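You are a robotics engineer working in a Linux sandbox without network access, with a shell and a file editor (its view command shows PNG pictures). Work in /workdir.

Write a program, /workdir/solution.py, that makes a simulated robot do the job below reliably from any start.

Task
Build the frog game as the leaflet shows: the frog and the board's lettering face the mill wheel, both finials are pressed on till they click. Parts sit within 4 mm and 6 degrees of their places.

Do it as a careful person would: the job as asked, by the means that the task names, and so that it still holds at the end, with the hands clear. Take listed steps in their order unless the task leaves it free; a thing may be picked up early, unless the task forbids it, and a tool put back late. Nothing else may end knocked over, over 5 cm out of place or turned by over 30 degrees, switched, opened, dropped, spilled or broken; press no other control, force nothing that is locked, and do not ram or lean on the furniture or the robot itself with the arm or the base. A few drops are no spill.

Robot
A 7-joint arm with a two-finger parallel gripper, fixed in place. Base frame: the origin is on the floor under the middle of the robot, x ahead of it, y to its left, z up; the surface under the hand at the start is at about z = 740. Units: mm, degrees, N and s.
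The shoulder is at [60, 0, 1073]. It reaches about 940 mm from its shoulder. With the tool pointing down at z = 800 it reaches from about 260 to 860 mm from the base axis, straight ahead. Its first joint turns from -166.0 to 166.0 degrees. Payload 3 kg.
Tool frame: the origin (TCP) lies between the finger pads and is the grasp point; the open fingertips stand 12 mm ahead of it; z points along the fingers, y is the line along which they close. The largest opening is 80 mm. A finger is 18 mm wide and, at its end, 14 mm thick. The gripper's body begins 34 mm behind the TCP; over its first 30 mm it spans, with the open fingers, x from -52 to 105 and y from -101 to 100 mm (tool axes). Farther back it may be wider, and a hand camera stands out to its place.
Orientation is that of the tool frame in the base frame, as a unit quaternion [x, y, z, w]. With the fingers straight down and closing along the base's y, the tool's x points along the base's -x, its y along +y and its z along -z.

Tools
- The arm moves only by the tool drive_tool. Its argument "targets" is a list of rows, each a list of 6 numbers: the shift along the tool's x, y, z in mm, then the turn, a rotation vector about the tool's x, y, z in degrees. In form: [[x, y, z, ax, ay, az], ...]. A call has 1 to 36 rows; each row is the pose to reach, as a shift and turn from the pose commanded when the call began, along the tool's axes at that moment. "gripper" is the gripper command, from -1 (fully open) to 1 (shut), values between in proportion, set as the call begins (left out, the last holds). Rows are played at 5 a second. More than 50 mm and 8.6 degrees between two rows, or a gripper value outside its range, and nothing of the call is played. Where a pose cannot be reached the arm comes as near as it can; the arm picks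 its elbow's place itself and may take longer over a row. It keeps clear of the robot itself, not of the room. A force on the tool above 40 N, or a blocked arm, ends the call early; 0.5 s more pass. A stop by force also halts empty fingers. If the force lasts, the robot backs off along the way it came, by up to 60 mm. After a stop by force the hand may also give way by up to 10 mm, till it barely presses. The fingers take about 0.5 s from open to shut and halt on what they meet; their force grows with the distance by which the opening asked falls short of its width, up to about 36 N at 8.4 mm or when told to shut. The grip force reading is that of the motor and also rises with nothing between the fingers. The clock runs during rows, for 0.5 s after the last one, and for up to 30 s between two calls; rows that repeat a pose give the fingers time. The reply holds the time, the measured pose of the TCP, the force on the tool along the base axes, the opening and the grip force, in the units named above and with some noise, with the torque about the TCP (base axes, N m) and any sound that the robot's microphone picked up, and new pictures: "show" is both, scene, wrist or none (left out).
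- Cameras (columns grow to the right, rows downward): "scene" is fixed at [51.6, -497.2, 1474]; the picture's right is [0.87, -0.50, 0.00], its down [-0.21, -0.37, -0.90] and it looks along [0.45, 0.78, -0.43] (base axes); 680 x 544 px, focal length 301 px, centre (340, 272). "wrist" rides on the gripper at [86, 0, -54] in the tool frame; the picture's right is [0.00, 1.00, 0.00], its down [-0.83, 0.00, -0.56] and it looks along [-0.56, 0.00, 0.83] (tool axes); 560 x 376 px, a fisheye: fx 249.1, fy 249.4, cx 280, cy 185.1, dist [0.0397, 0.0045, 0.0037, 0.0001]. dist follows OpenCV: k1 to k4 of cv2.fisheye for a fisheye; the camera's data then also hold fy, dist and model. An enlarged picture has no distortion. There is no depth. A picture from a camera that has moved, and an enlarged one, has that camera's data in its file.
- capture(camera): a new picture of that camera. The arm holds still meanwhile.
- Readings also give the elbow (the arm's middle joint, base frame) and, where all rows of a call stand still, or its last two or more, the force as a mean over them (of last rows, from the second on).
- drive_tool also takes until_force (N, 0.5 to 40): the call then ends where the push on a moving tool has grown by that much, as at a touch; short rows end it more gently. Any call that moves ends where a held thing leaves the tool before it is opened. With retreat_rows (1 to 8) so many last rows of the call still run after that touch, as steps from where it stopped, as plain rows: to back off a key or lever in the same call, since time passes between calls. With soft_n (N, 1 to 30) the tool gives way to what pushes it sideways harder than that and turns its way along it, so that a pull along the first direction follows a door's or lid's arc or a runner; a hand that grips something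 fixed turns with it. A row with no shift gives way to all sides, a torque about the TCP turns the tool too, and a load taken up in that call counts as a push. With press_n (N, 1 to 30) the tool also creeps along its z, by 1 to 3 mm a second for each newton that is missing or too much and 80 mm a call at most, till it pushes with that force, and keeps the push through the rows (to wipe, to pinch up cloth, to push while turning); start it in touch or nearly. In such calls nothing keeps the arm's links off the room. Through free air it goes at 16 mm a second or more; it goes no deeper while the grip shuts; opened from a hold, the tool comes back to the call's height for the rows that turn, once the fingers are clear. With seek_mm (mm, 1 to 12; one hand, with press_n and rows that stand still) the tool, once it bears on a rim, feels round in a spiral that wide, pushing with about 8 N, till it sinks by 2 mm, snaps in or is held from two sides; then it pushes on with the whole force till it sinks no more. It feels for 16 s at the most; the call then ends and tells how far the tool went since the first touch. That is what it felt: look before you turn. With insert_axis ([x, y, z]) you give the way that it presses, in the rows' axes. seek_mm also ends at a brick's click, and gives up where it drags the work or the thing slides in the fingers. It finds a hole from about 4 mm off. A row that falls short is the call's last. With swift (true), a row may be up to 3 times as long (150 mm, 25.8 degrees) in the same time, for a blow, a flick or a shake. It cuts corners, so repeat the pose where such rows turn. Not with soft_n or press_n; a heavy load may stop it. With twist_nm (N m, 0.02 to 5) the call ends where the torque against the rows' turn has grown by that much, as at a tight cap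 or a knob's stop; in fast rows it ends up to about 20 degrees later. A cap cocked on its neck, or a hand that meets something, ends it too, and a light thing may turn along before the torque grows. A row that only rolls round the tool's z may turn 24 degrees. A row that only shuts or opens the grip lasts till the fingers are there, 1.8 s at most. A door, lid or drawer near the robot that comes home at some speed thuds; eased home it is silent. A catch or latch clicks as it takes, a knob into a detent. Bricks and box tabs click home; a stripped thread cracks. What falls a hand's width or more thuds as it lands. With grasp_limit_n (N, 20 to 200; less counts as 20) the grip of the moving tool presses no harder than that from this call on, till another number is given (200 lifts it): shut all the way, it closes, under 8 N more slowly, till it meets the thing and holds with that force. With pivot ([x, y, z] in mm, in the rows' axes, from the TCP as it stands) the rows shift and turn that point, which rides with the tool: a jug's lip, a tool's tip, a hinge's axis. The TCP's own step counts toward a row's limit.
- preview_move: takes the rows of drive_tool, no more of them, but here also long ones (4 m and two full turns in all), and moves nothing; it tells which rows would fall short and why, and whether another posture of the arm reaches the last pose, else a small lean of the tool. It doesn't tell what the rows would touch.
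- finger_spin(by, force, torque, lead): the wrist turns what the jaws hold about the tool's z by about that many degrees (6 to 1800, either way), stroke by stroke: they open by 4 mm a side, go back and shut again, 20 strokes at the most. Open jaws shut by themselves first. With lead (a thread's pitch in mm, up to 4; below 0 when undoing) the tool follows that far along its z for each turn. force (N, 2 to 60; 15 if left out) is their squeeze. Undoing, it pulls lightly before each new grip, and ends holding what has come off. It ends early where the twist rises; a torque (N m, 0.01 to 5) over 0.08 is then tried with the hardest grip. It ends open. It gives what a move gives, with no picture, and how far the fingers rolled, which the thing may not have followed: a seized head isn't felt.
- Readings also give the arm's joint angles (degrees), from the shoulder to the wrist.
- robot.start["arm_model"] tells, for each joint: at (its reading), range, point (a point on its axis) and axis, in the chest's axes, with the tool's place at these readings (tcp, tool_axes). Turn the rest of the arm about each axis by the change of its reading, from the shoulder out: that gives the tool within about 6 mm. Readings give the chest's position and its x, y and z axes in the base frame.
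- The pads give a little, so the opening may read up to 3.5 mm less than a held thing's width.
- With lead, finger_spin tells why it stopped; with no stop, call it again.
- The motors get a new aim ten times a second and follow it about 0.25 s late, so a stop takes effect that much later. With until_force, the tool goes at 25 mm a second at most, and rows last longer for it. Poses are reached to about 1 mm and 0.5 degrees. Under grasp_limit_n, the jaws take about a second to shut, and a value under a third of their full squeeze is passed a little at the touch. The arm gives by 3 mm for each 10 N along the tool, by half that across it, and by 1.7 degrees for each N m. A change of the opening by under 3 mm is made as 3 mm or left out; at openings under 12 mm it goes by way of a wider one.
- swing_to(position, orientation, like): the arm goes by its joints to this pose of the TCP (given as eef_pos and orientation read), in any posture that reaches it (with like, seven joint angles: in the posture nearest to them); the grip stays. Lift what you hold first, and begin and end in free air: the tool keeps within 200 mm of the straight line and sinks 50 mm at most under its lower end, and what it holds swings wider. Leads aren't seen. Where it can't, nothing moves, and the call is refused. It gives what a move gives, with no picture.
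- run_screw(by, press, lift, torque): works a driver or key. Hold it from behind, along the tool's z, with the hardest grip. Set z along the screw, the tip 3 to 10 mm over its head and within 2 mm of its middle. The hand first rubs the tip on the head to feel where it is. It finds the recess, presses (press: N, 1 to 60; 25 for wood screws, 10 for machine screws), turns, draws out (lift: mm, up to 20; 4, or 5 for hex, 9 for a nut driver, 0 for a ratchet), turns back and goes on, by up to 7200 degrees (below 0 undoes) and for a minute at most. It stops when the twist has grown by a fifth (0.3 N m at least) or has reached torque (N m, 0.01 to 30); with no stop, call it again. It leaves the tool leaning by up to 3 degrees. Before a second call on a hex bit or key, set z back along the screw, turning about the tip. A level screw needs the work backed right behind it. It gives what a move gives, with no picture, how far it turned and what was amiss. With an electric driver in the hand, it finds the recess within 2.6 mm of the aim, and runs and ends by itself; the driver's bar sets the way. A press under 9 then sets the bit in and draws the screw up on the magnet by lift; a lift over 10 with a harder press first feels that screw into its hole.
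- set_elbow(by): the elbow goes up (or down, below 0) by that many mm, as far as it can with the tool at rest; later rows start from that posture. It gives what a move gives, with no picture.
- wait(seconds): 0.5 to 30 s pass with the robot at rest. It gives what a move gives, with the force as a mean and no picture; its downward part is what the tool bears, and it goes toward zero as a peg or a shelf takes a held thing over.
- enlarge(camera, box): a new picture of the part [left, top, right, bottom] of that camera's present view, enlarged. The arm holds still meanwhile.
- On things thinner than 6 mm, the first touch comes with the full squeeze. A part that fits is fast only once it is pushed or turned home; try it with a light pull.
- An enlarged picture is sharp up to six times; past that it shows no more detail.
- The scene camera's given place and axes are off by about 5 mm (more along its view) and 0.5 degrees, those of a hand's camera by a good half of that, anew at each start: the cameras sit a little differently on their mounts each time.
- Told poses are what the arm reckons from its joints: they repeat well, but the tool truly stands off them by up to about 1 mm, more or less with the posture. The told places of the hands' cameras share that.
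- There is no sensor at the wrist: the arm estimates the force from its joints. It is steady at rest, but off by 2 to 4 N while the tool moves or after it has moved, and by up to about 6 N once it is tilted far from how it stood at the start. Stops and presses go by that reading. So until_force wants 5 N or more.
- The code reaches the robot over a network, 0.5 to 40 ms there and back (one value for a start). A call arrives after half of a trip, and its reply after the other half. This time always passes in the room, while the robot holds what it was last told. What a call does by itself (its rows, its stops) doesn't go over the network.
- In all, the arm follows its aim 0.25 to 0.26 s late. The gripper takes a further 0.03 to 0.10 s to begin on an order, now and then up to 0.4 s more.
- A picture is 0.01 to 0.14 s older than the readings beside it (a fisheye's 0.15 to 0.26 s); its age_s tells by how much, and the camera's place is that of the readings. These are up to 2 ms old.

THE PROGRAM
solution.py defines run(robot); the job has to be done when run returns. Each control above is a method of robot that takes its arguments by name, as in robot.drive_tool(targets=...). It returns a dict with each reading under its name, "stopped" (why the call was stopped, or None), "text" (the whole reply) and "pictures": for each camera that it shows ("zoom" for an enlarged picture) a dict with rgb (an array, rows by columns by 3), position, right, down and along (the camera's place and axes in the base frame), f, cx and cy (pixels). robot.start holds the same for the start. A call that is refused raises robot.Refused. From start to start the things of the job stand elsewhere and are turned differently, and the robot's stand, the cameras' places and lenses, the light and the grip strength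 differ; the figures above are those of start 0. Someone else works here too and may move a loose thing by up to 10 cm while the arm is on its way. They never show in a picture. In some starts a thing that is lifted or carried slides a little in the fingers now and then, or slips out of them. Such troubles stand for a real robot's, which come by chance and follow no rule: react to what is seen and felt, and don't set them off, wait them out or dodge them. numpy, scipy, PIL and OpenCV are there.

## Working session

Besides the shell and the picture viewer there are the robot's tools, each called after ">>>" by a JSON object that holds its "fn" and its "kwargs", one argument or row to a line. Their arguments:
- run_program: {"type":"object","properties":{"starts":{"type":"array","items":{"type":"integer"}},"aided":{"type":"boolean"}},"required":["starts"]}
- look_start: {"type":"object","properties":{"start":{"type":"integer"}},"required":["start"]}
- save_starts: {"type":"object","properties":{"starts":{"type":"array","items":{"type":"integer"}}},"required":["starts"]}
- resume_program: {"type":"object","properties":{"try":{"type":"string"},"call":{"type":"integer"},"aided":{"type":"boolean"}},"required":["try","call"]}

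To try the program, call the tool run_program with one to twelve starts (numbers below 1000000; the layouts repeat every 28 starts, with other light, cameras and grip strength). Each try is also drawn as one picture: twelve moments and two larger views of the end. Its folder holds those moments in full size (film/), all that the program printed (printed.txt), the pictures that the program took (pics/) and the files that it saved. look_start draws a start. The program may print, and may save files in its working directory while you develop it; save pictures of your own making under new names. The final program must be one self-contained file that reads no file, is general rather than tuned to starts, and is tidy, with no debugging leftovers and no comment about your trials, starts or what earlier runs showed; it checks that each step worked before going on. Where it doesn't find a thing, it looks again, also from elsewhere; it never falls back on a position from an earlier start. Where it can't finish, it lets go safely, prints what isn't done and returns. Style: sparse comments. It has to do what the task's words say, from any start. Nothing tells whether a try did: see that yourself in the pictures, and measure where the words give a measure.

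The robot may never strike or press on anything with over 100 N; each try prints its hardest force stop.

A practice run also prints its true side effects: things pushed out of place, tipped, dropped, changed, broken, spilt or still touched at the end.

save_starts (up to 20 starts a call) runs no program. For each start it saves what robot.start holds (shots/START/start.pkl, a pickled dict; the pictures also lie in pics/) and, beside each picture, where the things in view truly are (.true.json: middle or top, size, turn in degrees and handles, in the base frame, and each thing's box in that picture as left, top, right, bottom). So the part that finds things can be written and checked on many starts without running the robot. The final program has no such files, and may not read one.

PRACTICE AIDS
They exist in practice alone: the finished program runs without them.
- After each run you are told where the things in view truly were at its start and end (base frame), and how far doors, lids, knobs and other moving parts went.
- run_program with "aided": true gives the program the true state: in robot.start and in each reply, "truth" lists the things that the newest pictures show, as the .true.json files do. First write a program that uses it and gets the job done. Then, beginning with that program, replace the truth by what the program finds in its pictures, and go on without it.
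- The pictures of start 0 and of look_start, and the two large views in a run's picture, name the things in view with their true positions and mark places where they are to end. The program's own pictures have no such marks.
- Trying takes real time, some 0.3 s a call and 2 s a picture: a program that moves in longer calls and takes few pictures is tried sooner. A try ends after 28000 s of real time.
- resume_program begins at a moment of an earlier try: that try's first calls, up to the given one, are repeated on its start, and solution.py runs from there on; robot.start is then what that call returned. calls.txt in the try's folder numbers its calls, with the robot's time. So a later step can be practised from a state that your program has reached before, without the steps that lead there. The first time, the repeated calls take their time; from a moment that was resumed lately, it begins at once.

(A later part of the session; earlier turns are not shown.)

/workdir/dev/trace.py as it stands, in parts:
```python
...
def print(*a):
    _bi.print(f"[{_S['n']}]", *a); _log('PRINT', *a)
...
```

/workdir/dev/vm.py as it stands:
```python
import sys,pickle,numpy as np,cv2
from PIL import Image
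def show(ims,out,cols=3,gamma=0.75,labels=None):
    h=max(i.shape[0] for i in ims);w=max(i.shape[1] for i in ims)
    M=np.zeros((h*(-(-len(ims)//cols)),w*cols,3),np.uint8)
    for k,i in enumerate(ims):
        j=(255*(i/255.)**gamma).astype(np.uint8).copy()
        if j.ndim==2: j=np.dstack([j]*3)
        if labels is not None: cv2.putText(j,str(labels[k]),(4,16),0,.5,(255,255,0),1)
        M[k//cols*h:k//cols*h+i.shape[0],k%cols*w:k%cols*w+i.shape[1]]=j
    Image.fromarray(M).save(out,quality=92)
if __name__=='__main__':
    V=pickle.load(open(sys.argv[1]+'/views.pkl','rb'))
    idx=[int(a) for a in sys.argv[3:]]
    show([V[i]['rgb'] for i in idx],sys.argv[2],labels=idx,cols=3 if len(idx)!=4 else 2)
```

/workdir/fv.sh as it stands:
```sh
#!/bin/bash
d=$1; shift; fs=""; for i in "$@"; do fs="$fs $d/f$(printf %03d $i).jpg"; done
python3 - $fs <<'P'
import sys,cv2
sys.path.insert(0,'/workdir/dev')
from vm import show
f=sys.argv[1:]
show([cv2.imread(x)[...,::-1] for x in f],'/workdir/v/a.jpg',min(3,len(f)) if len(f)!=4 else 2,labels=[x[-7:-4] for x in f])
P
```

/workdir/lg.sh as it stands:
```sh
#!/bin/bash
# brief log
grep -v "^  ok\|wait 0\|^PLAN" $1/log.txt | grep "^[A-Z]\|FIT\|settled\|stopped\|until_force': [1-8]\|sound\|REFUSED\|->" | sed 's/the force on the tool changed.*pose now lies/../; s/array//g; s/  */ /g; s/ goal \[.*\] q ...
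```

```bash
cd /workdir && ./lg.sh runs/010_start1 190 | sed -n 1,140p
```

```text
BUILD
SURVEY
FIND game table
 FIT1 search game table q=0.81 n=1098 [346. 514.3 790.4] yaw -128.2 d tr [-3.03 -1.31 0.59]
 FIT2 calibrate game table q=0.87 n=1124 [338.7 514.9 788.9] yaw -128.0 d [-7.34 0.53 -1.49 -0.04 -0.15 0.19] tr [ 4.31 -1.86 2.06]
 FIT3 calibrate game table q=0.93 n=1026 [341.4 511.5 787.4] yaw -128.0 d [-4.61 -2.84 -3.07 0.01 -0.21 0.19] tr [1.6 1.52 3.64]
 FIT4 calibrate game table q=0.92 n=1092 [345.9 511.6 789. ] yaw -128.0 d [-0.08 -2.73 -1.42 0.15 -0.17 0.22] tr [-2.93 1.43 2. ]
 FIT5 calibrate game table q=0.95 n=993 [344.5 518.3 789.8] yaw -128.0 d [-1.57 4.01 -0.61 0.09 -0.14 0.23] tr [-1.47 -5.32 1.2 ]
 FIT6 calibrate game table q=0.96 n=1026 [344.2 516.7 787.8] yaw -128.0 d [-1.86 2.44 -2.58 0.14 -0.12 0.23] tr [-1.17 -3.74 3.17]
CAL [ 0.55 -2.07 -4.09 0.02 -0.14 0.09] [342.68 514. 740.11] 0.6709179536678335
FIND board rack
 FIT7 search stand q=0.83 n=516 [155.3 718. 802.7] yaw -34.2 d tr 
FIND post holder
 FIT8 search stand q=0.28 n=777 [478.3 238.2 805.5] yaw -31.5 d tr 
 FIT9 search stand q=0.67 n=734 [616.6 381.6 805.4] yaw -36.2 d tr 
FIND leaflet
 FIT10 search leaflet q=0.97 n=92 [607.3 744.5 873.1] yaw -49.7 d tr [-0.26 0.45 -0.1 ]
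FIND frog
 FIT11 search frog q=0.75 n=249 [481.4 317. 777.3] yaw 13.1 d tr [-0.37 -0.04 -0.31]
FIND mill wheel
 FIT12 search mill wheel q=0.88 n=137 [521.9 152.5 754.4] yaw -160.0 d tr [ 0.07 0.45 -0.43]
FIND finial
 FIT13 search finial q=0.81 n=143 [755.3 221.8 754. ] yaw 119.0 d tr [-0.32 0.24 0.03]
FIND finial
 FIT14 search finial q=0.81 n=95 [523.1 252.4 753.9] yaw -97.7 d tr [-0.14 0.57 0.06]
 -> (0.7, ([ 0., -0., 45.]), ([-0., 0., -1.]), ([-0., -1., -0.]), 53.5, 'game table', ([373., 490., 810.])) 0.1s
PICK frog
 FIT15 refresh finial q=0.47 n=109 [754.3 222.2 754. ] yaw 118.4 d [-1.01 0.45 -0.01 0. 0. -0.73] tr [ 0.7 -0.2 0.04]
 FIT16 measure frog q=0.80 n=246 [480.9 317.5 777.3] yaw 13.1 d [-0.49 0.5 0.01 -0.01 -0. 0. ] tr [ 0.13 -0.54 -0.32]
 settled [-0.62 -0.05 -0.55] [-0.06 -0.25 0.15] q [ 35. 27. 2. 131. -1. 22. -65.]
 FIT17 measure_held frog q=0.67 n=222 [480.6 317. 802.2] yaw 13.0 d [ 0.21 0.67 -0.3 -0.02 0.12 0.02] tr [ 0.43 0.03 -0.23]
 -> (0.1, ([ 0.2, 0.3, 44.3]), ([-0. , 0.01, -1. ]), ([-0., -1., -0.]), 0.0, 'game table', ([373., 490., 810.])) 0.0s
LODGE frog
 FIT18 refresh mill wheel q=0.38 n=62 [522.1 152. 754.4] yaw -159.2 d [ 0.19 -0.52 -0. 0. -0. 0.73] tr [-0.12 0.97 -0.43]
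 FIT19 search mill wheel q=0.28 n=92 [503.5 179.7 754.4] yaw -67.2 d tr [ 18.48 -26.71 -0.36]
 FIT20 search mill wheel q=0.04 n=46 [634.6 196.9 754.4] yaw -149.6 d tr [-112.63 -43.87 -0.36]
 FIT21 measure_stand game table q=0.93 n=709 [342.3 514. 791.1] yaw -128.1 d [-0.34 0.09 0.01 0.01 0. 0.02] tr [ 0.71 -1.04 -0.11]
 FIT22 measure_held frog q=0.67 n=223 [372.4 490.1 868.5] yaw -127.6 d [ 0.65 0.11 0.24 -0.17 1.26 -0.23] tr [ 0.58 -0.13 0.5 ]
 settled [ 0.14 -0.24 8.68] [ 0.09 -0.04 0. ] q [ 57. 23. 0. 121. -3. 37. 98.]
 #51 66s drive 12 {'until_force': 7} [373.7, 488.9, 854.8] F [-1.9, -2.1, -2.8] g 39.3 stopped in row 12: .. on the row's line, as far along as the tool got
INSPECT frog
 FIT23 inspect frog q=0.79 n=229 [372.7 490.1 847.6] yaw -128.3 d [-0.23 0.15 0.24 -0.01 -0.07 -0.14] tr [ 1.33 -1.06 -0.63]
 -> (0.9, ([-0. , -0. , 16.5]), ([ 0., 0., -1.]), ([-1., -0., -0.]), 42.0, 'game table', ([300., 547., 832.])) 0.2s
PICK mill wheel
 FIT24 refresh game table q=0.48 n=461 [342.8 514.6 791.2] yaw -128.1 d [ 0.49 0.59 0.05 -0.01 0. 0.04] tr [ 0.22 -1.64 -0.16]
 FIT25 measure mill wheel q=0.71 n=146 [521.5 153.5 754.4] yaw -159.9 d [-0.47 0.98 -0.01 0. -0.01 0.08] tr [ 0.54 -0.53 -0.41]
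 settled [-0.66 0.17 -0.11] [-0.09 -0.14 -0.39] q [ 17. 26. 1. 138. -2. 16. -180.]
 FIT26 measure_held mill wheel q=0.67 n=126 [521.1 154. 778.3] yaw -159.8 d [-0.36 -0.83 -0.15 -1.34 -0.08 -0.09] tr [ 0.95 -0.01 0.72]
 -> (0.3, ([-0. , 0.4, 16.3]), ([ 0. , -0.02, -1. ]), ([-1., -0., -0.]), 0.0, 'game table', ([300., 547., 832.])) 0.0s
LODGE mill wheel
 FIT27 measure_stand game table q=0.90 n=766 [342.3 513.8 791.1] yaw -128.1 d [-0.02 -0.28 0.03 0.04 -0.04 0.01] tr [ 0.73 -0.77 -0.14]
 FIT28 measure_held mill wheel q=0.72 n=126 [298.7 548.3 860.4] yaw 51.6 d [ 0.07 0.93 -0.49 -0.35 -0.08 -0.08] tr [ 0.26 -1.26 -0.38]
 settled [ 0.12 0.18 14.26] [-0.01 -0.14 -0.16] q [ 68. 27. 0. 114. -17. 44. 29.]
 #82 109s drive 16 {'until_force': 7} [298.3, 548.4, 848.7] F [-0.6, 0.3, -1.3] g 27.4 stopped in row 16: .. on the row's line, as far along as the tool got
INSPECT mill wheel
 FIT29 inspect mill wheel q=0.76 n=122 [300.2 547. 832.5] yaw 51.9 d [ 0.48 -0.07 0.36 0.41 0.75 0.07] tr [-0.19 -0.97 0.5 ]
 -> (1.7, ([ 0. , -1.9, 66. ]), ([ 0. , 0.47, -0.88]), ([-1., 0., -0.]), 27.1, 'game table', ([349., 610., 790.])) 0.5s
PICK hoop
 FIT30 measure_stand stand q=0.75 n=1016 [618.9 380.9 805.5] yaw -36.2 d [ 2.31 -0.65 0.07 0.01 -0.03 -0.08] tr 
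 FIT31 measure hoop q=0.77 n=149 [564.7 383.4 779.2] yaw -36.1 d [-0.17 0.08 -0. 0.01 -0. 0.11] tr [ 1.26 -0.43 -0.25]
 settled [-0.2 0.7 0.12] [-0.03 -0.22 0.09] q [ 21. 36. 19. 123. 27. -5. 43.]
 FIT32 measure_held hoop q=0.62 n=149 [565.1 383.1 803.4] yaw -37.2 d [ 0.75 0.42 0.18 -0.13 -1.25 0.55] tr [ 0.85 -1.09 0.6 ]
 -> (0.0, ([ 0.2, -1.9, 66. ]), ([-0.02, 0.47, -0.88]), ([-1., -0., 0.]), 0.0, 'game table', ([349., 610., 790.])) 0.0s
LODGE hoop
 FIT33 measure_stand game table q=0.88 n=917 [342.4 513.9 790.7] yaw -128.1 d [ 0.16 0.15 -0.44 -0.02 -0.02 -0.01] tr [ 0.57 -0.92 0.3 ]
 FIT34 measure_held hoop q=0.34 n=147 [348.7 610.8 859.2] yaw -128.4 d [-0.04 0.02 -0.01 -0.02 -0.02 -0.02] tr [ 2.28 -3.81 0.79]
 settled [-0.16 0.04 23.07] [-0.12 0.26 -0. ] q [ 71. 40. -0. 89. -30. 63. -145.]
 #115 146s drive 21 {'until_force': 7} [347.4, 611.6, 875.0] F [2.1, 0.4, 0.4] g 7.3 stopped in row 10: .. on the row's line, as far along as the tool got
 settled [-0.16 -0.06 22.17] [-0.24 0.22 -0.06] q [ 71. 40. 0. 89. -31. 63. -144.]
 #120 152s drive 20 {'until_force': 7} [345.1, 612.1, 874.9] F [2.0, 1.1, 0.9] g 7.3 stopped in row 8: .. on the row's line, as far along as the tool got
 settled [ 0.74 0.44 22.27] [ 0.17 -0.16 0.16] q [ 70. 40. 1. 89. -30. 63. -144.]
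 #125 157s drive 19 {'until_force': 7} [347.3, 610.8, 874.0] F [1.6, -0.4, 2.0] g 7.3 stopped in row 10: .. on the row's line, as far along as the tool got
 settled [-0.16 -0.16 22.67] [-0.28 0.22 0.36] q [ 70. 40. 1. 89. -31. 63. -144.]
 #130 163s drive 19 {'until_force': 7} [347.9, 612.7, 873.1] F [3.2, 0.4, 1.1] g 7.2 stopped in row 10: .. on the row's line, as far along as the tool got
 settled [-0.56 0.44 22.77] [-0.55 0.01 0.15] q [ 70. 40. 1. 88. -32. 64. -144.]
 #135 169s drive 20 {'until_force': 7} [349.4, 610.9, 872.2] F [2.1, 2.5, -0.4] g 7.0 stopped in row 10: .. on the row's line, as far along as the tool got
 settled [ 0.84 0.44 22.47] [-0.25 -0.09 0.12] q [ 69. 40. 2. 89. -32. 64. -144.]
 #140 175s drive 20 {'until_force': 7} [346.1, 609.9, 871.1] F [1.2, 1.0, 0.5] g 7.0 stopped in row 11: .. on the row's line, as far along as the tool got
 settled [ 0.34 -0.06 21.87] [-0.17 0.17 -0.29] q [ 69. 40. 3. 89. -32. 64. -144.]
 #145 181s drive 18 {'until_force': 7} [346.2, 613.5, 870.3] F [0.4, 0.9, 0.5] g 7.0 stopped in row 11: .. on the row's line, as far along as the tool got
 settled [-0.36 0.44 23.57] [-0.29 -0.22 -0.01] q [ 68. 40. 3. 89. -32. 64. -144.]
 #150 188s drive 21 {'until_force': 7} [348.5, 610.7, 868.2] F [1.7, -0.5, 0.8] g 7.0 stopped in row 14: .. on the row's line, as far along as the tool got
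 settled [-0.26 -0.06 22.67] [0.29 0.1 0.39] q [ 68. 40. 4. 88. -32. 64. -143.]
 #155 195s drive 20 {'until_force': 7} [349.7, 612.6, 864.9] F [1.0, -0.2, 1.6] g 7.0 stopped in row 15: .. on the row's line, as far along as the tool got
PRINT hoop: it doesn't go into its place
 -> (0.0, ([ 0.1, -1.9, 66. ]), ([-0.02, 0.47, -0.88]), ([-1., -0., 0.]), 0.0, 'game table', ([349., 610., 790.])) 0.0s
LODGE hoop
 FIT35 measure_stand game table q=0.87 n=913 [342.4 514. 790.6] yaw -128.1 d [-0.06 0.05 -0.13 -0.01 -0.03 0. ] tr [ 0.62 -0.98 0.43]
 FIT36 measure_held hoop q=0.17 n=138 [349.5 610.3 859.1] yaw -128.2 d [ 0.14 0.04 0.06 -0.04 0.35 0.03] tr [ 10.54 -10.26 6.92]
 settled [ 0.07 -0.55 21.78] [ 0.06 -0.31 -0.2 ] q [ 71. 40. -0. 89. -30. 64. -145.]
 #169 209s drive 19 {'until_force': 7} [346.9, 612.1, 863.8] F [1.5, -0.2, 1.1] g 7.0 stopped in row 15: .. on the row's line, as far along as the tool got
 settled [-0.03 -0.35 22.08] [ 0.07 0.25 -0.32] q [ 71. 40. 0. 89. -30. 63. -145.]
 #174 216s drive 19 {'until_force': 7} [345.8, 612.0, 861.8] F [2.2, 0.9, -0.3] g 7.0 stopped in row 18: .. on the row's line, as far along as the tool got
 settled [ 0.27 0.15 22.68] [0.13 0.05 0.05] q [ 70. 40. 1. 89. -31. 64. -144.]
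 #179 224s drive 19 {'until_force': 7} [346.8, 611.2, 854.5] F [-0.2, 0.9, 5.7] g 7.3 
INSPECT hoop
 FIT37 inspect hoop q=0.14 n=139 [349. 610.6 822.8] yaw -127.8 d [-0.23 0.37 -0.18 -0.45 -0.7 0.38] tr [ 21.01 -18.59 -8.83]
 -> (0.7, ([ 1.4, 0. , 66.3]), ([-0.34, -0. , -0.94]), ([-1., -0., 0.]), 21.5, 'game table', ([251., 484., 789.])) 0.2s
PICK hoop
 FIT38 measure_stand stand q=0.81 n=731 [619.2 381. 805.6] yaw -36.2 d [ 0.28 0.1 0.12 0.04 -0.01 0.02] tr 
 FIT39 measure hoop q=0.77 n=108 [637.6 330.3 779.4] yaw -36.3 d [-0.24 0.06 0. 0. -0. -0.08] tr [ 0.44 -1.32 -0.37]
 settled [ 0.07 -0.18 0.67] [ 0.23 -0.28 0.06] q [25. 45. 1. 90. 20. 57. 50.]
 FIT40 measure_held hoop q=0.61 n=81 [637.9 330.4 803.1] yaw -36.4 d [ 0.18 -0.12 -0.02 -0.03 -0.49 -0. ] tr [ 1.08 -0.42 -0.14]
 -> (0.0, ([ 1.8, -0.1, 66.7]), ([-0.34, -0.01, -0.94]), ([-1., 0., 0.]), 0.0, 'game table', ([251., 484., 789.])) 0.0s
LODGE hoop
 FIT41 measure_stand game table q=0.80 n=650 [342.6 513.6 791. ] yaw -128.2 d [ 0.18 -0.34 0.46 -0.04 0.03 -0.04] tr [ 0.44 -0.64 -0.03]
 FIT42 measure_held hoop q=0.53 n=80 [249.5 483.8 858.2] yaw -127.9 d [-0. -0.42 0.01 0.13 -0.12 -0.09] tr [-0.53 -0.77 -0.15]
 settled [ 0.78 0.92 22.52] [ 0.21 0.15 -0.04] q [ 71. 12. -6. 144. -34. 5. -133.]
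 #211 266s drive 20 {'until_force': 7} [249.7, 482.7, 856.9] F [-0.9, -2.7, -0.5] g 7.0 stopped in row 20: .. on the row's line, as far along as the tool got
INSPECT hoop
 FIT43 inspect hoop q=0.62 n=108 [250.6 483.8 823.4] yaw -128.8 d [ 0.02 -0.35 0.32 0.1 0.04 -0.58] tr [ 0.37 -0.75 -0.44]
 -> (0.4, ([ 0., 0., 97.]), ([ 0., -0., -1.]), ([-1., 0., -0.]), 36.0, 'game table', ([497., 561., 791.])) 0.1s
PICK corner post
 FIT44 measure_stand stand q=0.90 n=722 [619.1 381.1 805.6] yaw -36.1 d [-0.12 0.05 -0.02 0.03 -0.04 0.08] tr 
 FIT45 measure corner post q=0.90 n=190 [589.3 433.8 808.6] yaw -36.3 d [-0.12 0.06 0.01 -0.01 0.01 -0.16] tr [ 0.71 -0.78 -0.63]
 settled [-0.04 0.07 0.57] [-0.1 0.09 -0.05] q [39. 40. -0. 95. 0. 45. 76.]
 FIT46 measure_held corner post q=0.78 n=189 [588.9 433.5 832.3] yaw -36.3 d [-0.01 -0.25 -0.22 0.22 -0.22 -0.01] tr [ 1.12 -1.48 -0.25]
 -> (0.0, ([ 0.6, -0.3, 97.2]), ([ 0., -0., -1.]), ([-1., 0., -0.]), 0.0, 'game table', ([497., 561., 791.])) 0.0s
LODGE corner post
 FIT47 measure_stand game table q=0.81 n=755 [342.6 514. 791.1] yaw -128.1 d [ 0.04 0.39 0.09 -0.01 0.01 0.1 ] tr [ 0.4 -1.03 -0.12]
 FIT48 measure_held corner post q=0.85 n=189 [495.8 560.9 889.2] yaw -127.7 d [-0.21 -0.64 -0.11 0.13 -0.12 -0.15] tr [ 0.18 -0.93 -0.17]
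 settled [ 0.4 0.12 20.76] [-0.08 -0.21 0.12] q [ 49. 39. 4. 86. -3. 55. -178.]
 #243 306s drive 19 {'until_force': 7} [496.3, 560.5, 888.7] F [-1.4, -2.4, 5.4] g 22.1 
INSPECT corner post
 FIT49 inspect corner post q=0.93 n=190 [496.7 561.6 854.9] yaw -128.0 d [ 0.2 0.42 0.99 0.15 -0.09 0.06] tr [ 0.35 -0.62 -1.89]
 -> (0.3, ([ 0., 0., 97.]), ([ 0., 0., -1.]), ([-0., -1., -0.]), 36.0, 'game table', ([334., 353., 791.])) 0.1s
PICK corner post
 FIT50 measure_stand stand q=0.84 n=545 [619.1 380.4 805.6] yaw -36.2 d [ 0.03 -0.65 -0.03 0.01 0.01 -0.09] tr 
 FIT51 measure corner post q=0.89 n=190 [637.9 397.7 808.6] yaw -36.2 d [-0.02 0.01 0.01 -0. -0. 0.01] tr [ 1.1 -0.65 -0.62]
 settled [ 0.35 0.1 -0.62] [0.04 0.02 0.18] q [ 35. 43. -0. 90. 0. 47. -19.]
 FIT52 measure_held corner post q=0.83 n=189 [637.2 398. 832.5] yaw -36.3 d [ 0.1 0.51 -0.19 -0.17 -0.02 0.1 ] tr [ 0.82 -0.04 -0.5 ]
 -> (0.0, ([ 0.5, 0.5, 97. ]), ([ 0., -0., -1.]), ([-0., -1., 0.]), 0.0, 'game table', ([334., 353., 791.])) 0.0s
LODGE corner post
 FIT53 measure_stand game table q=0.86 n=515 [342.3 514.3 791.4] yaw -128.1 d [-0.3 0.3 0.26 0. -0. -0.03] tr [ 0.7 -1.32 -0.38]
 FIT54 measure_held corner post q=0.78 n=189 [332.9 353.7 888.5] yaw -128.0 d [ 0.52 -0.2 -0.15 -0. 0.14 0.03] tr [ 1.1 -0.67 -0.45]
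 settled [-0.35 0.09 21.95] [ 0.11 0.15 -0.09] q [ 48. -1. 4. 147. 0. 34. 90.]
 #275 345s drive 19 {'until_force': 7} [334.0, 352.4, 888.2] F [-1.4, -0.9, -0.5] g 22.1 stopped in row 19: .. on the row's line, as far along as the tool got
INSPECT corner post
 FIT55 inspect corner post q=0.94 n=190 [333.4 353.8 855.2] yaw -128.3 d [ 0.25 0.24 1.43 0.14 0.22 -0.24] tr [ 0.64 -0.76 -2.23]
 -> (0.3, ([ 0., 0., 103.]), ([ 0., -0., -1.]), ([-1., 0., -0.]), 22.0, 'game table', ([415., 457., 810.])) 0.2s
```

```bash
cd /workdir && ./lg.sh runs/010_start1 190 | sed -n 141,200p; grep -n "#35[0-9]\|#34[5-9]" runs/010_start1/log.txt | cut -c1-260; grep -i "sound\|click\|thud" runs/010_start*/log.txt runs/010_start*/calls.txt | head
```

```text
PICK back board
 FIT56 measure_stand stand q=0.82 n=994 [156. 717.8 803.1] yaw -34.2 d [ 0.71 -0.21 0.33 -0.1 -0.13 -0.07] tr 
 FIT57 measure back board q=0.96 n=196 [112.8 747. 806.9] yaw 55.8 d [-0.19 -0.03 0. -0. -0. 0.03] tr [ 0.16 -0.99 0.08]
 settled [-0.25 0.03 -0.42] [ 0.24 -0.07 0.01] q [85. 51. 2. 73. -2. 56. 31.]
 FIT58 measure_held back board q=0.96 n=108 [112.2 746.6 830.7] yaw 56.0 d [ 0.03 0.55 -0.06 0.22 0.61 -0.22] tr [-0.15 -0.59 0.32]
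 -> (0.0, ([ -0.1, -0.2, 102.5]), ([ 0.01, -0. , -1. ]), ([-1., -0., -0.]), 0.0, 'game table', ([415., 457., 810.])) 0.0s
LODGE back board
 FIT59 measure_stand game table q=0.71 n=740 [342.9 514. 790.7] yaw -128.2 d [ 0.57 -0.3 -0.63 0. -0.04 -0.1 ] tr [ 0.13 -1.03 0.25]
 FIT60 measure_held back board q=0.97 n=108 [414.5 457.8 980.3] yaw -127.9 d [ 0.01 -0.43 0.01 -0.14 0.59 -0.15] tr [-0.49 -0.77 -0.27]
 settled [-0.06 -0.1 97.36] [ 0.29 -0.08 -0.18] q [ 48. 10. 4. 116. -0. 56. -180.]
 #307 385s drive 34 {'until_force': 7} [415.1, 457.3, 912.6] F [0.6, -0.6, -0.5] g 7.9 stopped in row 34: .. on the row's line, as far along as the tool got
INSPECT back board
 FIT61 inspect back board q=0.97 n=184 [415.1 457. 870.1] yaw -128.1 d [ 0.1 -0.06 1.18 0.12 0.06 0.13] tr [ 0.86 0.02 -1.08]
 -> (0.5, ([ 0., 15., 65.]), ([ 0., -0., -1.]), ([-0., 1., -0.]), 22.0, 'game table', ([425., 618., 810.])) 0.2s
PICK side board
 FIT62 measure_stand stand q=0.73 n=738 [155.6 717.6 790.1] yaw -34.2 d [-0.46 -0.17 0.05 0.04 -0.06 0.05] tr 
 FIT63 measure side board q=0.95 n=144 [198.6 688.3 794.3] yaw -34.2 d [ 0.02 -0.07 0. 0. -0. -0.02] tr [ 0.36 -0.29 -0.3 ]
 settled [ 0.3 -0.12 0.59] [-0.17 0.15 -0.24] q [ 76. 48. 3. 85. -4. 47. -156.]
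 FIT64 measure_held side board q=0.96 n=68 [198.3 688.8 818.1] yaw -34.4 d [-0.53 0.24 -0.01 0.05 0.08 0.21] tr [ 0.7 -0.78 -0.09]
 -> (0.1, ([ 0.5, 14.7, 66. ]), ([ 0., -0., -1.]), ([-0., 1., -0.]), 0.0, 'game table', ([425., 618., 810.])) 0.0s
LODGE side board
 FIT65 measure_stand game table q=0.76 n=682 [342.6 513.9 790.9] yaw -128.2 d [-0.23 -0.12 0.19 -0.01 -0. 0.04] tr [ 0.36 -0.9 0.06]
 FIT66 measure_held side board q=0.79 n=70 [424.3 618. 966.8] yaw -128.5 d [-0.32 0.02 -0.01 -0.02 0.28 0.02] tr [-0.29 -0.01 0.17]
 settled [ 0.19 0.28 96.85] [-0.01 0.31 -0.25] q [ 57. 35. 2. 83. -1. 62. -83.]
 #338 421s drive 34 {'until_force': 7} [435.3, 608.1, 876.4] F [0.7, -4.0, 4.6] g 7.9 
INSPECT side board
 FIT67 inspect side board q=0.25 n=130 [423.9 617.5 857.1] yaw -128.3 d [-0.28 -0.36 0.94 -0.04 -0.11 -0.12] tr [ 0.11 -0.47 -1.11]
 -> (0.5, ([-0., 15., 65.]), ([ 0., -0., -1.]), ([-0., 1., -0.]), 22.0, 'game table', ([261., 410., 810.])) 0.2s
PICK side board
 FIT68 measure_stand stand q=0.91 n=500 [155.5 717.4 789.7] yaw -34.2 d [-0.08 -0.18 -0.41 -0. -0.03 -0.01] tr 
 FIT69 measure side board q=0.95 n=146 [155.4 717.1 793.7] yaw -34.2 d [-0.15 -0.25 0.01 -0. 0. -0.02] tr [ 0.64 -0.14 0.28]
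 settled [-0.13 -0.77 -0.13] [ 0.33 -0.52 0.1 ] q [ 79. 52. 3. 77. -3. 51. -152.]
 FIT70 measure_held side board q=0.93 n=69 [155.8 717.5 817.5] yaw -34.3 d [ 0.22 0.06 -0.15 0.06 -0.06 0.08] tr [ 0.2 -0.5 -0.48]
 -> (0.2, ([ 0.3, 14.1, 64.8]), ([-0. , -0.01, -1. ]), ([ 0., 1., -0.]), 0.0, 'game table', ([261., 410., 810.])) 0.0s
LODGE side board
 #358 443s drive 8 {} [162.7, 728.9, 993.9] F [-1.1, -1.4, -0.5] g 0.0 stopped in row 7: the held thing left the tool; the commanded pose is now the measured one
PRINT side board: it slipped out of the fingers
FIND side board
 FIT71 search side board q=0.43 n=181 [201.9 688.3 744. ] yaw -94.3 d tr [-7.86 31.71 19.97]
 FIT72 search side board q=0.60 n=161 [192. 721.5 744. ] yaw -0.9 d tr [ 2.01 -1.51 20. ]
 -> None 0.0s
STOPOVERS side board
 -> None 0.0s
PRINT side board no move
PRINT end 444s real 419s cpu 28s
511:  #345 430s wait 0 {'seconds': 0.5} [163.8, 730.0, 965.2] F [-0.4, -1.7, -0.9] g 18.0 
517:  #347 432s drive 9 {'gripper': 0.45} [164.0, 730.0, 868.3] F [-1.9, -0.8, -1.2] g 22.1 
518:  #348 433s wait 0 {'seconds': 0.5} [163.8, 729.8, 868.1] F [-1.9, -0.9, -1.5] g 22.1 
521:  #351 435s drive 5 {'until_force': 9} [163.9, 730.3, 848.2] F [-1.1, -0.5, -1.6] g 22.1 
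522:  #352 437s drive 7 {'until_force': 9} [163.4, 729.8, 816.7] F [0.5, -2.3, 1.1] g 22.1 
523:  #353 437s drive 1 {'until_force': 9} [163.6, 728.8, 812.6] F [-0.4, -2.2, -0.4] g 22.1 
525:  #354 438s drive 2 {'gripper': 1.0} [163.6, 728.8, 812.7] F [-0.4, -2.2, -0.4] g 7.6 
526:  #355 440s drive 4 {} [164.1, 728.8, 836.2] F [-2.2, -2.2, -2.6] g 7.9 
527:  #356 441s wait 0 {'seconds': 0.5} [163.9, 729.0, 836.3] F [-2.2, -2.2, -2.6] g 7.9 
532:  #358 443s drive 8 {} [162.7, 728.9, 993.9] F [-1.1, -1.4, -0.5] g 0.0 stopped in row 7: the held thing left the tool; the commanded pose is now the measured one
535:  #359 444s wait 0 {'seconds': 0.5} [162.8, 729.0, 994.0] F [-1.0, -1.4, -0.4] g 0.0 
```

```bash
cd /workdir && ./fv.sh runs/010_start1 32 34 36 37 40 42; tail -30 runs/010_start7/calls.txt | cut -c1-250
```

```text
435 557.4 s wait
436 557.4 s enlarge
437 559.7 s drive_tool
438 563.0 s swing_to
439 563.7 s drive_tool
440 564.8 s wait
441 564.8 s capture
442 566.9 s drive_tool
443 567.9 s wait
444 567.9 s enlarge
445 568.0 s capture
446 568.2 s enlarge
447 569.2 s drive_tool
448 569.9 s drive_tool
449 570.7 s drive_tool
450 574.2 s drive_tool
451 575.4 s drive_tool
452 576.9 s drive_tool
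453 578.0 s wait
454 578.0 s enlarge
455 579.3 s drive_tool
456 583.0 s swing_to
457 583.9 s drive_tool
458 585.1 s drive_tool
459 586.0 s drive_tool
460 587.0 s drive_tool
461 592.7 s drive_tool
462 594.1 s drive_tool
463 595.1 s wait
464 595.2 s enlarge
```

View /workdir/v/a.jpg

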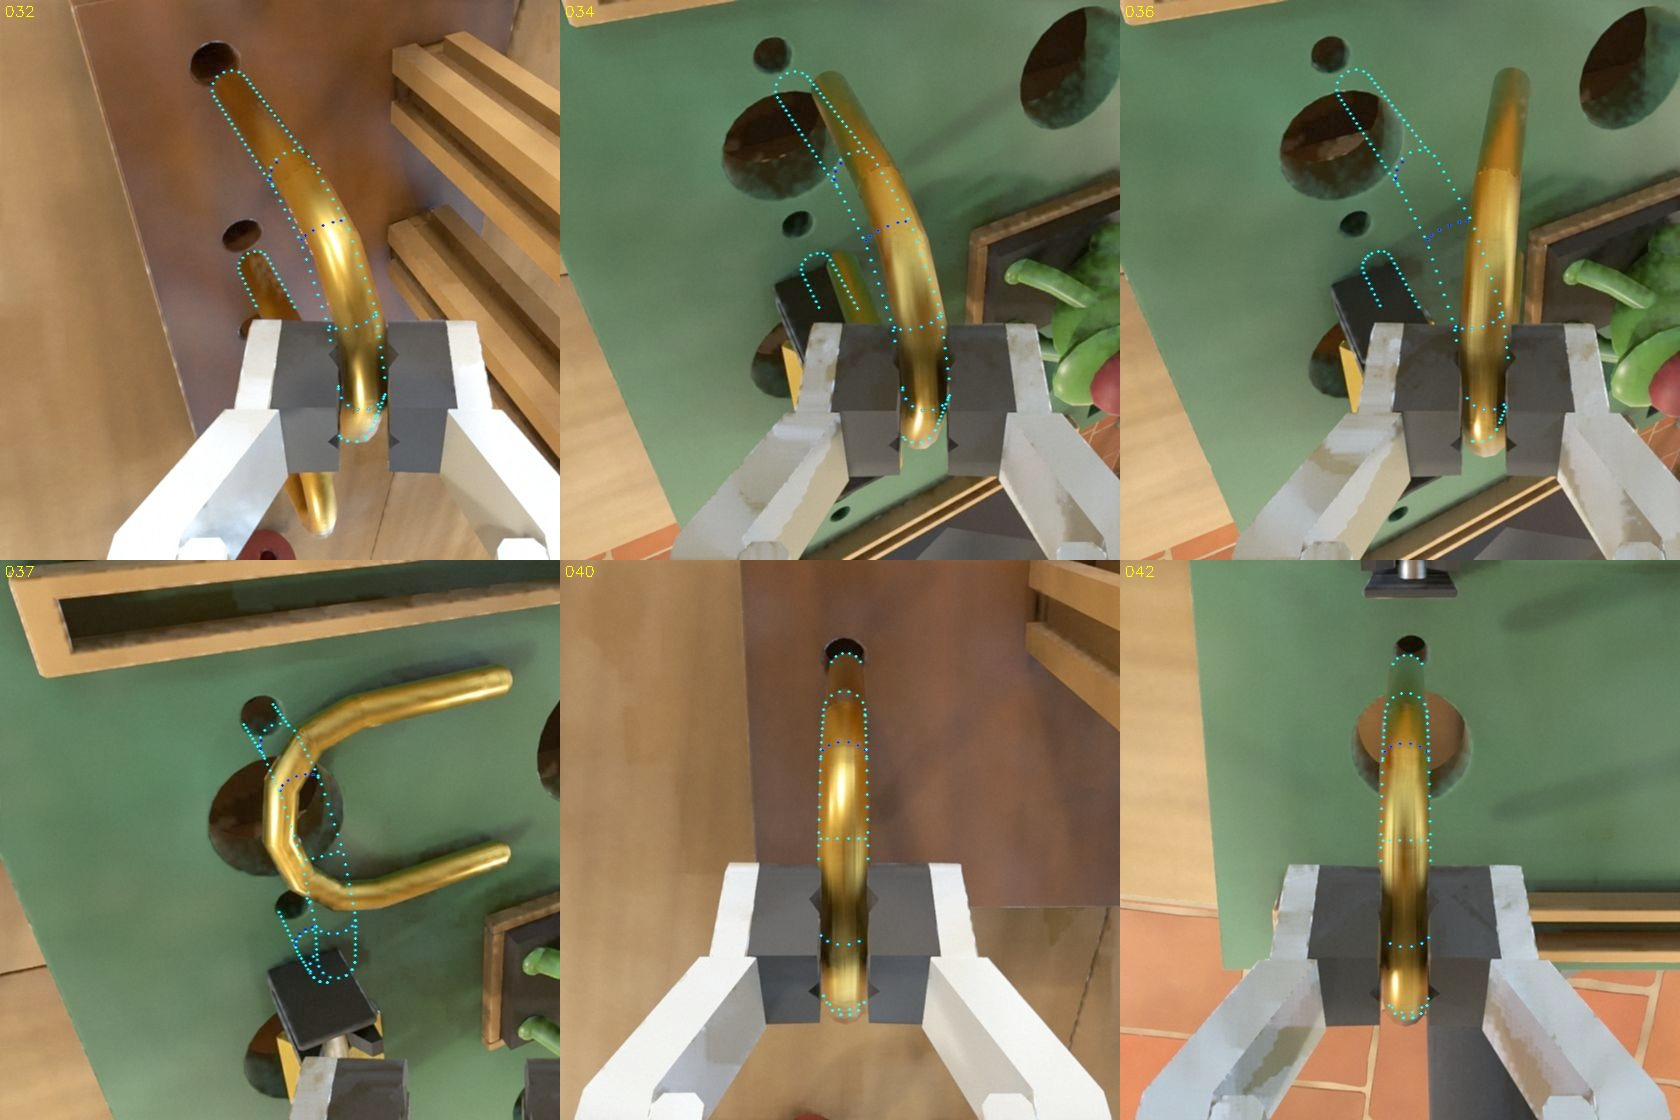

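```bash
cd /workdir && cat > solution.py <<'E'
def run(robot):
    print(robot.start.keys())
    print(robot.start['text'])
    for k in range(14):
        r = robot.drive_tool(targets=[[0,0,1.5,0,0,0],[0,0,3,0,0,0]], show='wrist' if k>2 else 'none')
        print(k, r['eef_pos'], r['wrist_force'], r['stopped'], [(key, r[key]) for key in r if key not in robot.start and key not in ('truth','pictures')], [t['centre'] for t in r.get('truth',[]) if t['name']=='finial'])
        extra=[l for l in r['text'].split('\n') if l.split(':')[0] not in r]
        print('   ', extra)
        if r['stopped']: break
    r = robot.drive_tool(targets=[[0,0,-30,0,0,0],[0,0,-60,0,0,0]], show='wrist')
    print([t for t in r.get('truth',[]) if t['name']=='finial'])
E
```

```text
(no output)
```

>>> {"fn": "resume_program", "kwargs": {
  "try": "010_start7",
  "call": 460,
  "aided": true
}}

```text
start 7: the program ran to its end; ended at 600 s after 14 calls; force stops 1, the hardest at 45 N; side effects: none; picture: runs/011_start7/film.png
truly, at the start (base frame, mm): game table middle [354.0, 464.0, 791.0], turned -54.0 degrees; corner post middle [514.0, 292.0, 808.0], turned -38.0 degrees; hoop middle [488.0, 243.0, 779.0], turned -38.0 degrees; corner post middle [561.0, 256.0, 808.0], turned -38.0 degrees; hoop middle [559.0, 188.0, 779.0], turned -38.0 degrees; back board middle [85.0, 666.0, 807.0], turned 78.0 degrees; side board middle [136.0, 655.0, 794.0], turned -12.0 degrees; side board middle [187.0, 644.0, 794.0], turned -12.0 degrees; frog middle [260.0, 290.0, 777.0], turned 81.0 degrees; mill wheel middle [761.0, 185.0, 754.0], turned 131.0 degrees; finial middle [587.0, 69.0, 754.0], turned -77.0 degrees; finial middle [490.0, 120.0, 754.0], turned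 129.0 degrees; post holder middle [542.0, 239.0, 751.0], turned -38.0 degrees
truly, at the end (base frame, mm): game table middle [354.0, 464.0, 791.0], turned -54.0 degrees; corner post middle [350.0, 625.0, 853.0], turned -54.0 degrees; hoop middle [263.0, 496.0, 823.0], turned 126.0 degrees; corner post middle [507.0, 412.0, 853.0], turned 36.0 degrees; hoop middle [358.0, 368.0, 823.0], turned -54.0 degrees; back board middle [429.0, 518.0, 869.0], turned -54.0 degrees; side board middle [433.0, 358.0, 856.0], turned -54.0 degrees; side board middle [276.0, 571.0, 856.0], turned -54.0 degrees; frog middle [386.0, 487.0, 847.0], turned -54.0 degrees; mill wheel middle [311.0, 431.0, 833.0], turned -53.0 degrees; finial middle [350.0, 625.0, 923.0], turned -25.0 degrees; finial middle [507.0, 412.0, 923.0], turned -53.0 degrees; leaflet middle [562.0, 663.0, 873.0], turned -56.0 degrees; post holder middle [542.0, 239.0, 751.0], turned -38.0 degrees
he tool's z of", 'chest position', 'chest axes', 'truth', 'pictures', 'arm_model'])
time: 587.0
eef_pos: [508.9, 411.4, 964.1]
orientation: [-0.333, 0.943, 0.002, 0.002]
wrist_force: [-0.4, -0.5, -0.2]
ft_torque: [0.11, -0.07, 0.28]
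finger_gap: 0.0
grasp_force: 22.7
joint angles: [41.8, 16.9, 0.8, 112.5, -0.2, 50.3, 3.8]
elbow: [186.9, 115.0, 1350.9]
joints allow a turn about the tool's z of: [120.0, -220.0]
chest position: [0.1, 0.0, 1072.9]
chest axes: [[1.0, 0.0, 0.0], [0.0, 1.0, 0.0], [0.0, 0.0, 1.0]]
0 [508.9, 411.9, 962.0] [0.5, -1.1, 0.6] None [] [[350.0, 625.0, 923.0], [507.0, 412.0, 924.0]]
    []
1 [508.5, 412.0, 958.0] [0.5, -0.6, -0.4] None [] [[350.0, 625.0, 923.0], [507.0, 412.0, 924.0]]
    []
2 [508.8, 411.9, 955.7] [0.0, -0.1, 0.7] None [] [[350.0, 625.0, 923.0], [507.0, 412.0, 924.0]]
    []
3 [508.8, 412.1, 953.4] [-1.1, -0.4, 3.8] None [] [[350.0, 625.0, 923.0], [507.0, 412.0, 924.0]]
    []
4 [509.3, 412.1, 953.3] [-1.8, -0.8, 7.6] None [] [[350.0, 625.0, 923.0], [507.0, 412.0, 924.0]]
    []
5 [509.8, 412.5, 953.3] [-1.2, -1.3, 11.9] None [] [[351.0, 625.0, 923.0], [507.0, 412.0, 924.0]]
    []
6 [510.0, 412.6, 953.2] [-1.7, -1.5, 17.3] None [] [[351.0, 625.0, 923.0], [508.0, 412.0, 924.0]]
    []
7 [510.6, 413.3, 952.4] [-1.8, -2.1, 20.8] None [('heard', 'snap')] [[352.0, 626.0, 923.0], [508.0, 413.0, 923.0]]
    []
8 [510.4, 413.2, 952.4] [-1.9, -2.1, 24.9] None [] [[351.0, 626.0, 923.0], [508.0, 413.0, 923.0]]
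    []
9 [510.7, 413.8, 952.4] [-2.4, -1.2, 31.0] None [] [[352.0, 626.0, 923.0], [508.0, 413.0, 923.0]]
    []
10 [511.7, 414.1, 952.4] [-3.0, -2.0, 36.0] None [] [[353.0, 627.0, 923.0], [509.0, 414.0, 923.0]]
    []
11 [511.7, 414.7, 952.4] [-2.9, -2.6, 40.9] None [] [[353.0, 627.0, 923.0], [509.0, 414.0, 923.0]]
    []
12 [512.5, 415.2, 952.4] [1.6, -1.4, 1.2] stopped in row 2: the force on the tool passed its limit at 45 N (the readings are from after the stop); the commanded pose is now the measured one [('stops so far', '1, the hardest at 45 N'), ('stopped in row 2', 'the force on the tool passed its limit at 45 N (the readings are from after the stop); the commanded pose is now the measured one')] [[350.0, 625.0, 923.0], [506.0, 412.0, 923.0]]
    []
[{'name': 'finial', 'centre': [350.0, 625.0, 923.0], 'size': [28.0, 28.0, 34.0], 'yaw': -25.0, 'tilt': 0, 'foot_top_z': [906.0, 940.0]}, {'name': 'finial', 'centre': [507.0, 412.0, 923.0], 'size': [28.0, 28.0, 34.0], 'yaw': -53.0, 'tilt': 0, 'foot_top_z': [906.0, 940.0]}]
```

```bash
cd /workdir && ./fv.sh runs/010_start7 103 104 105 106 110 111; ./lg.sh runs/010_start7 | grep "hoop" | head -12; ./lg.sh runs/009_start26 | grep "hoop" | head -12; cat dev/ld.py dev/pl.py
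```

```text
PICK hoop
 FIT61 measure hoop q=0.84 n=147 [487.8 242.9 779.1] yaw -37.6 d [-0.24 0.05 -0. 0. -0. 0.12] tr [ 0.24 0.1 -0.12]
 FIT62 measure_held hoop q=0.78 n=149 [487.8 242.6 803.2] yaw -38.6 d [ 0.68 0.49 0.2 0.02 -1.38 0.39] tr [0.18 0.37 0.82]
LODGE hoop
 FIT64 measure_held hoop q=0.42 n=145 [264.4 496.7 859.2] yaw 126.3 d [-0.48 -0.53 -0.17 0.17 -0.35 -0.05] tr [-0.42 -0.68 -0.18]
INSPECT hoop
 FIT65 inspect hoop q=0.44 n=141 [264.3 496.6 823.5] yaw 126.0 d [-0.24 -0.02 0.39 -0.42 0.21 -0.26] tr [-1.26 -0.61 -0.46]
PICK hoop
 FIT67 measure hoop q=0.80 n=107 [559. 187.7 779.4] yaw -37.8 d [-0.14 -0.01 0. 0. -0. -0.16] tr [-0.03 0.27 -0.36]
 FIT68 measure_held hoop q=0.64 n=93 [559. 187.7 803.4] yaw -37.8 d [-0.04 -0.22 -0.04 -0.05 0.14 -0.01] tr [ 0.01 0.3 -0.39]
LODGE hoop
 FIT70 measure_held hoop q=0.71 n=92 [358.7 367.6 859.1] yaw -53.9 d [-0.14 0.04 -0.05 0.06 -0.07 -0.02] tr [-0.69 0.41 -0.09]
PRINT hoop: no grip
PRINT hoop: no grip
PRINT hoop: no grip
PICK hoop
 FIT28 measure hoop q=0.81 n=108 [ 752.8 -333. 779.2] yaw -104.2 d [-0.08 0.05 0. -0. -0. -0.09] tr [ 0.22 -0.98 -0.17]
 FIT29 measure_held hoop q=0.81 n=93 [ 752.4 -332.6 802.8] yaw -104.1 d [-0.03 -0.36 -0.08 -0.09 -0.18 -0.06] tr [ 0.55 -0.41 0.16]
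INSERT hoop
 FIT31 measure_held hoop q=0.72 n=95 [654.1 -84.9 861.5] yaw -80.5 d [-0.02 0.06 0.01 0.05 0.04 -0.08] tr [ 0.89 -0.07 0.47]
INSPECT hoop
 FIT32 inspect hoop q=0.83 n=107 [654.3 -84.2 826.3] yaw -80.6 d [ 0.44 0.55 -0.91 0.24 -0.21 0.22] tr [ 0.69 -0.78 -3.34]
import sys,pickle,glob,time
sys.path.insert(0,'/workdir/dev')
for _f in sorted(glob.glob('/workdir/src/[a-z]_*.py')): exec(open(_f).read())
from vm import show
np.set_printoptions(precision=2,suppress=True,linewidth=170)
KIND={k.name:k for k in (TABLE,RACK,HOLDER,LEAFLET,FROG,WHEEL,HOOP,POST,BACK,SIDE,FINIAL)}
def load(run,k):
    d=pickle.load(open(glob.glob(f'/workdir/runs/{run}/f{k:03d}.pkl')[0],'rb'))
    cam=Camera();cam.error=d['error']
    d['views']=[View(dict(v,rgb=cv2.imdecode(v['rgb'],1)[...,::-1].copy()),cam,[(gripper_model(round(d['gap'])),d['T'])]) for v in d['views']]
    ref=d['guess'] if d['guess'] is not None else d['pose']
    d['screens']=[(KIND[n].model,T) for n,T in d['things'] if T is not None and not(n==d['name'] and apart(T,ref)[0]<20)]
    return d
def overlay(view,items,screens=(),s=1):
    im=cv2.resize(view.lens['rgb'],None,fx=s,fy=s,interpolation=cv2.INTER_CUBIC).copy()
    for m,T in items:
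        i,o=visible_edges(m,T,view,screens)
        for u,oo in zip(view.project(apply(T,m.points[i])),o):
            u=(u+.5)*s-.5
            cv2.circle(im,(int(u[0]*16),int(u[1]*16)),10,(0,255,255) if oo else (0,0,255),-1,cv2.LINE_AA,4)
    return im
from ld import *
import json
def world(s):
    st=pickle.load(open(f'/workdir/shots/{s}/start.pkl','rb'))
    class R:
        start=st
        def capture(s,camera): return st
    b=Builder(R());sc=b.scene
    tr=[]
    for f in glob.glob(f'/workdir/shots/{s}/pics/*.true.json'):
        j=json.load(open(f));tr+=j if isinstance(j,list) else j['things']
    tr=list({(t['name'],tuple(t['centre'])):t for t in tr}.values())
    def P(t):
        T=shift(*t['centre'])@rz(t['yaw'])
        if t['name']=='mill wheel': return T
        if t['name']=='finial': T=T@ry(90)
        return T@shift(z=-t['size'][2]/2)
    by=lambda n:[P(t) for t in tr if t['name']==n]
    sc.table.put(by('game table')[0])
    if by('back board'): sc.rack.put(by('back board')[0]@inv(sc.parts[6].local))
    h=by('hoop')
    if len(h)==2: H=h[0].copy();H[:3,3]=(h[0][:3,3]+h[1][:3,3])/2;sc.holder.put(H@shift(0,30,-5.5))
    if by('leaflet'): sc.leaflet.put(by('leaflet')[0])
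    for p,T in zip(sc.parts[:1],by('frog')): p.put(raised(T,.5))
    for p,T in zip(sc.parts[1:2],by('mill wheel')): p.put(raised(T,.4))
    for p,T in zip(sc.parts[-2:],by('finial')): p.put(T)
    for t in sc.known(): sc.ground+=list(apply(t.pose,t.model.hull)[:,:2])
    return b
if __name__=='__main__':
  for s in map(int,sys.argv[1:]) if sys.argv[1:] else range(28):
    b=world(s);out=f'{s:2d}:'
    for p in b.scene.parts:
        if p.pose is None: out+=f' {p.name[:4]} ?'
        else:
            c=b.plan(p,b.seat(p),p.pose);out+=f' {p.name[:2]} '
            if c is None:
                t=time.time();so=b.stopovers(p);c=b.plan(p,so,p.pose);out+=f'[via {len(so)} {c and c.place.stand and c.place.stand.name} {time.time()-t:.0f}s]'
            out+='NONE' if c is None else '%.0f:%d%s'%(c.cost,angle(c.grip.at(p.pose)[:3,2],-EZ)+.5,'L'*int(c.grip.lean[2,2]<.999))
        p.put(b.scene.table.pose@p.seat,b.scene.table)
    print(out)
```

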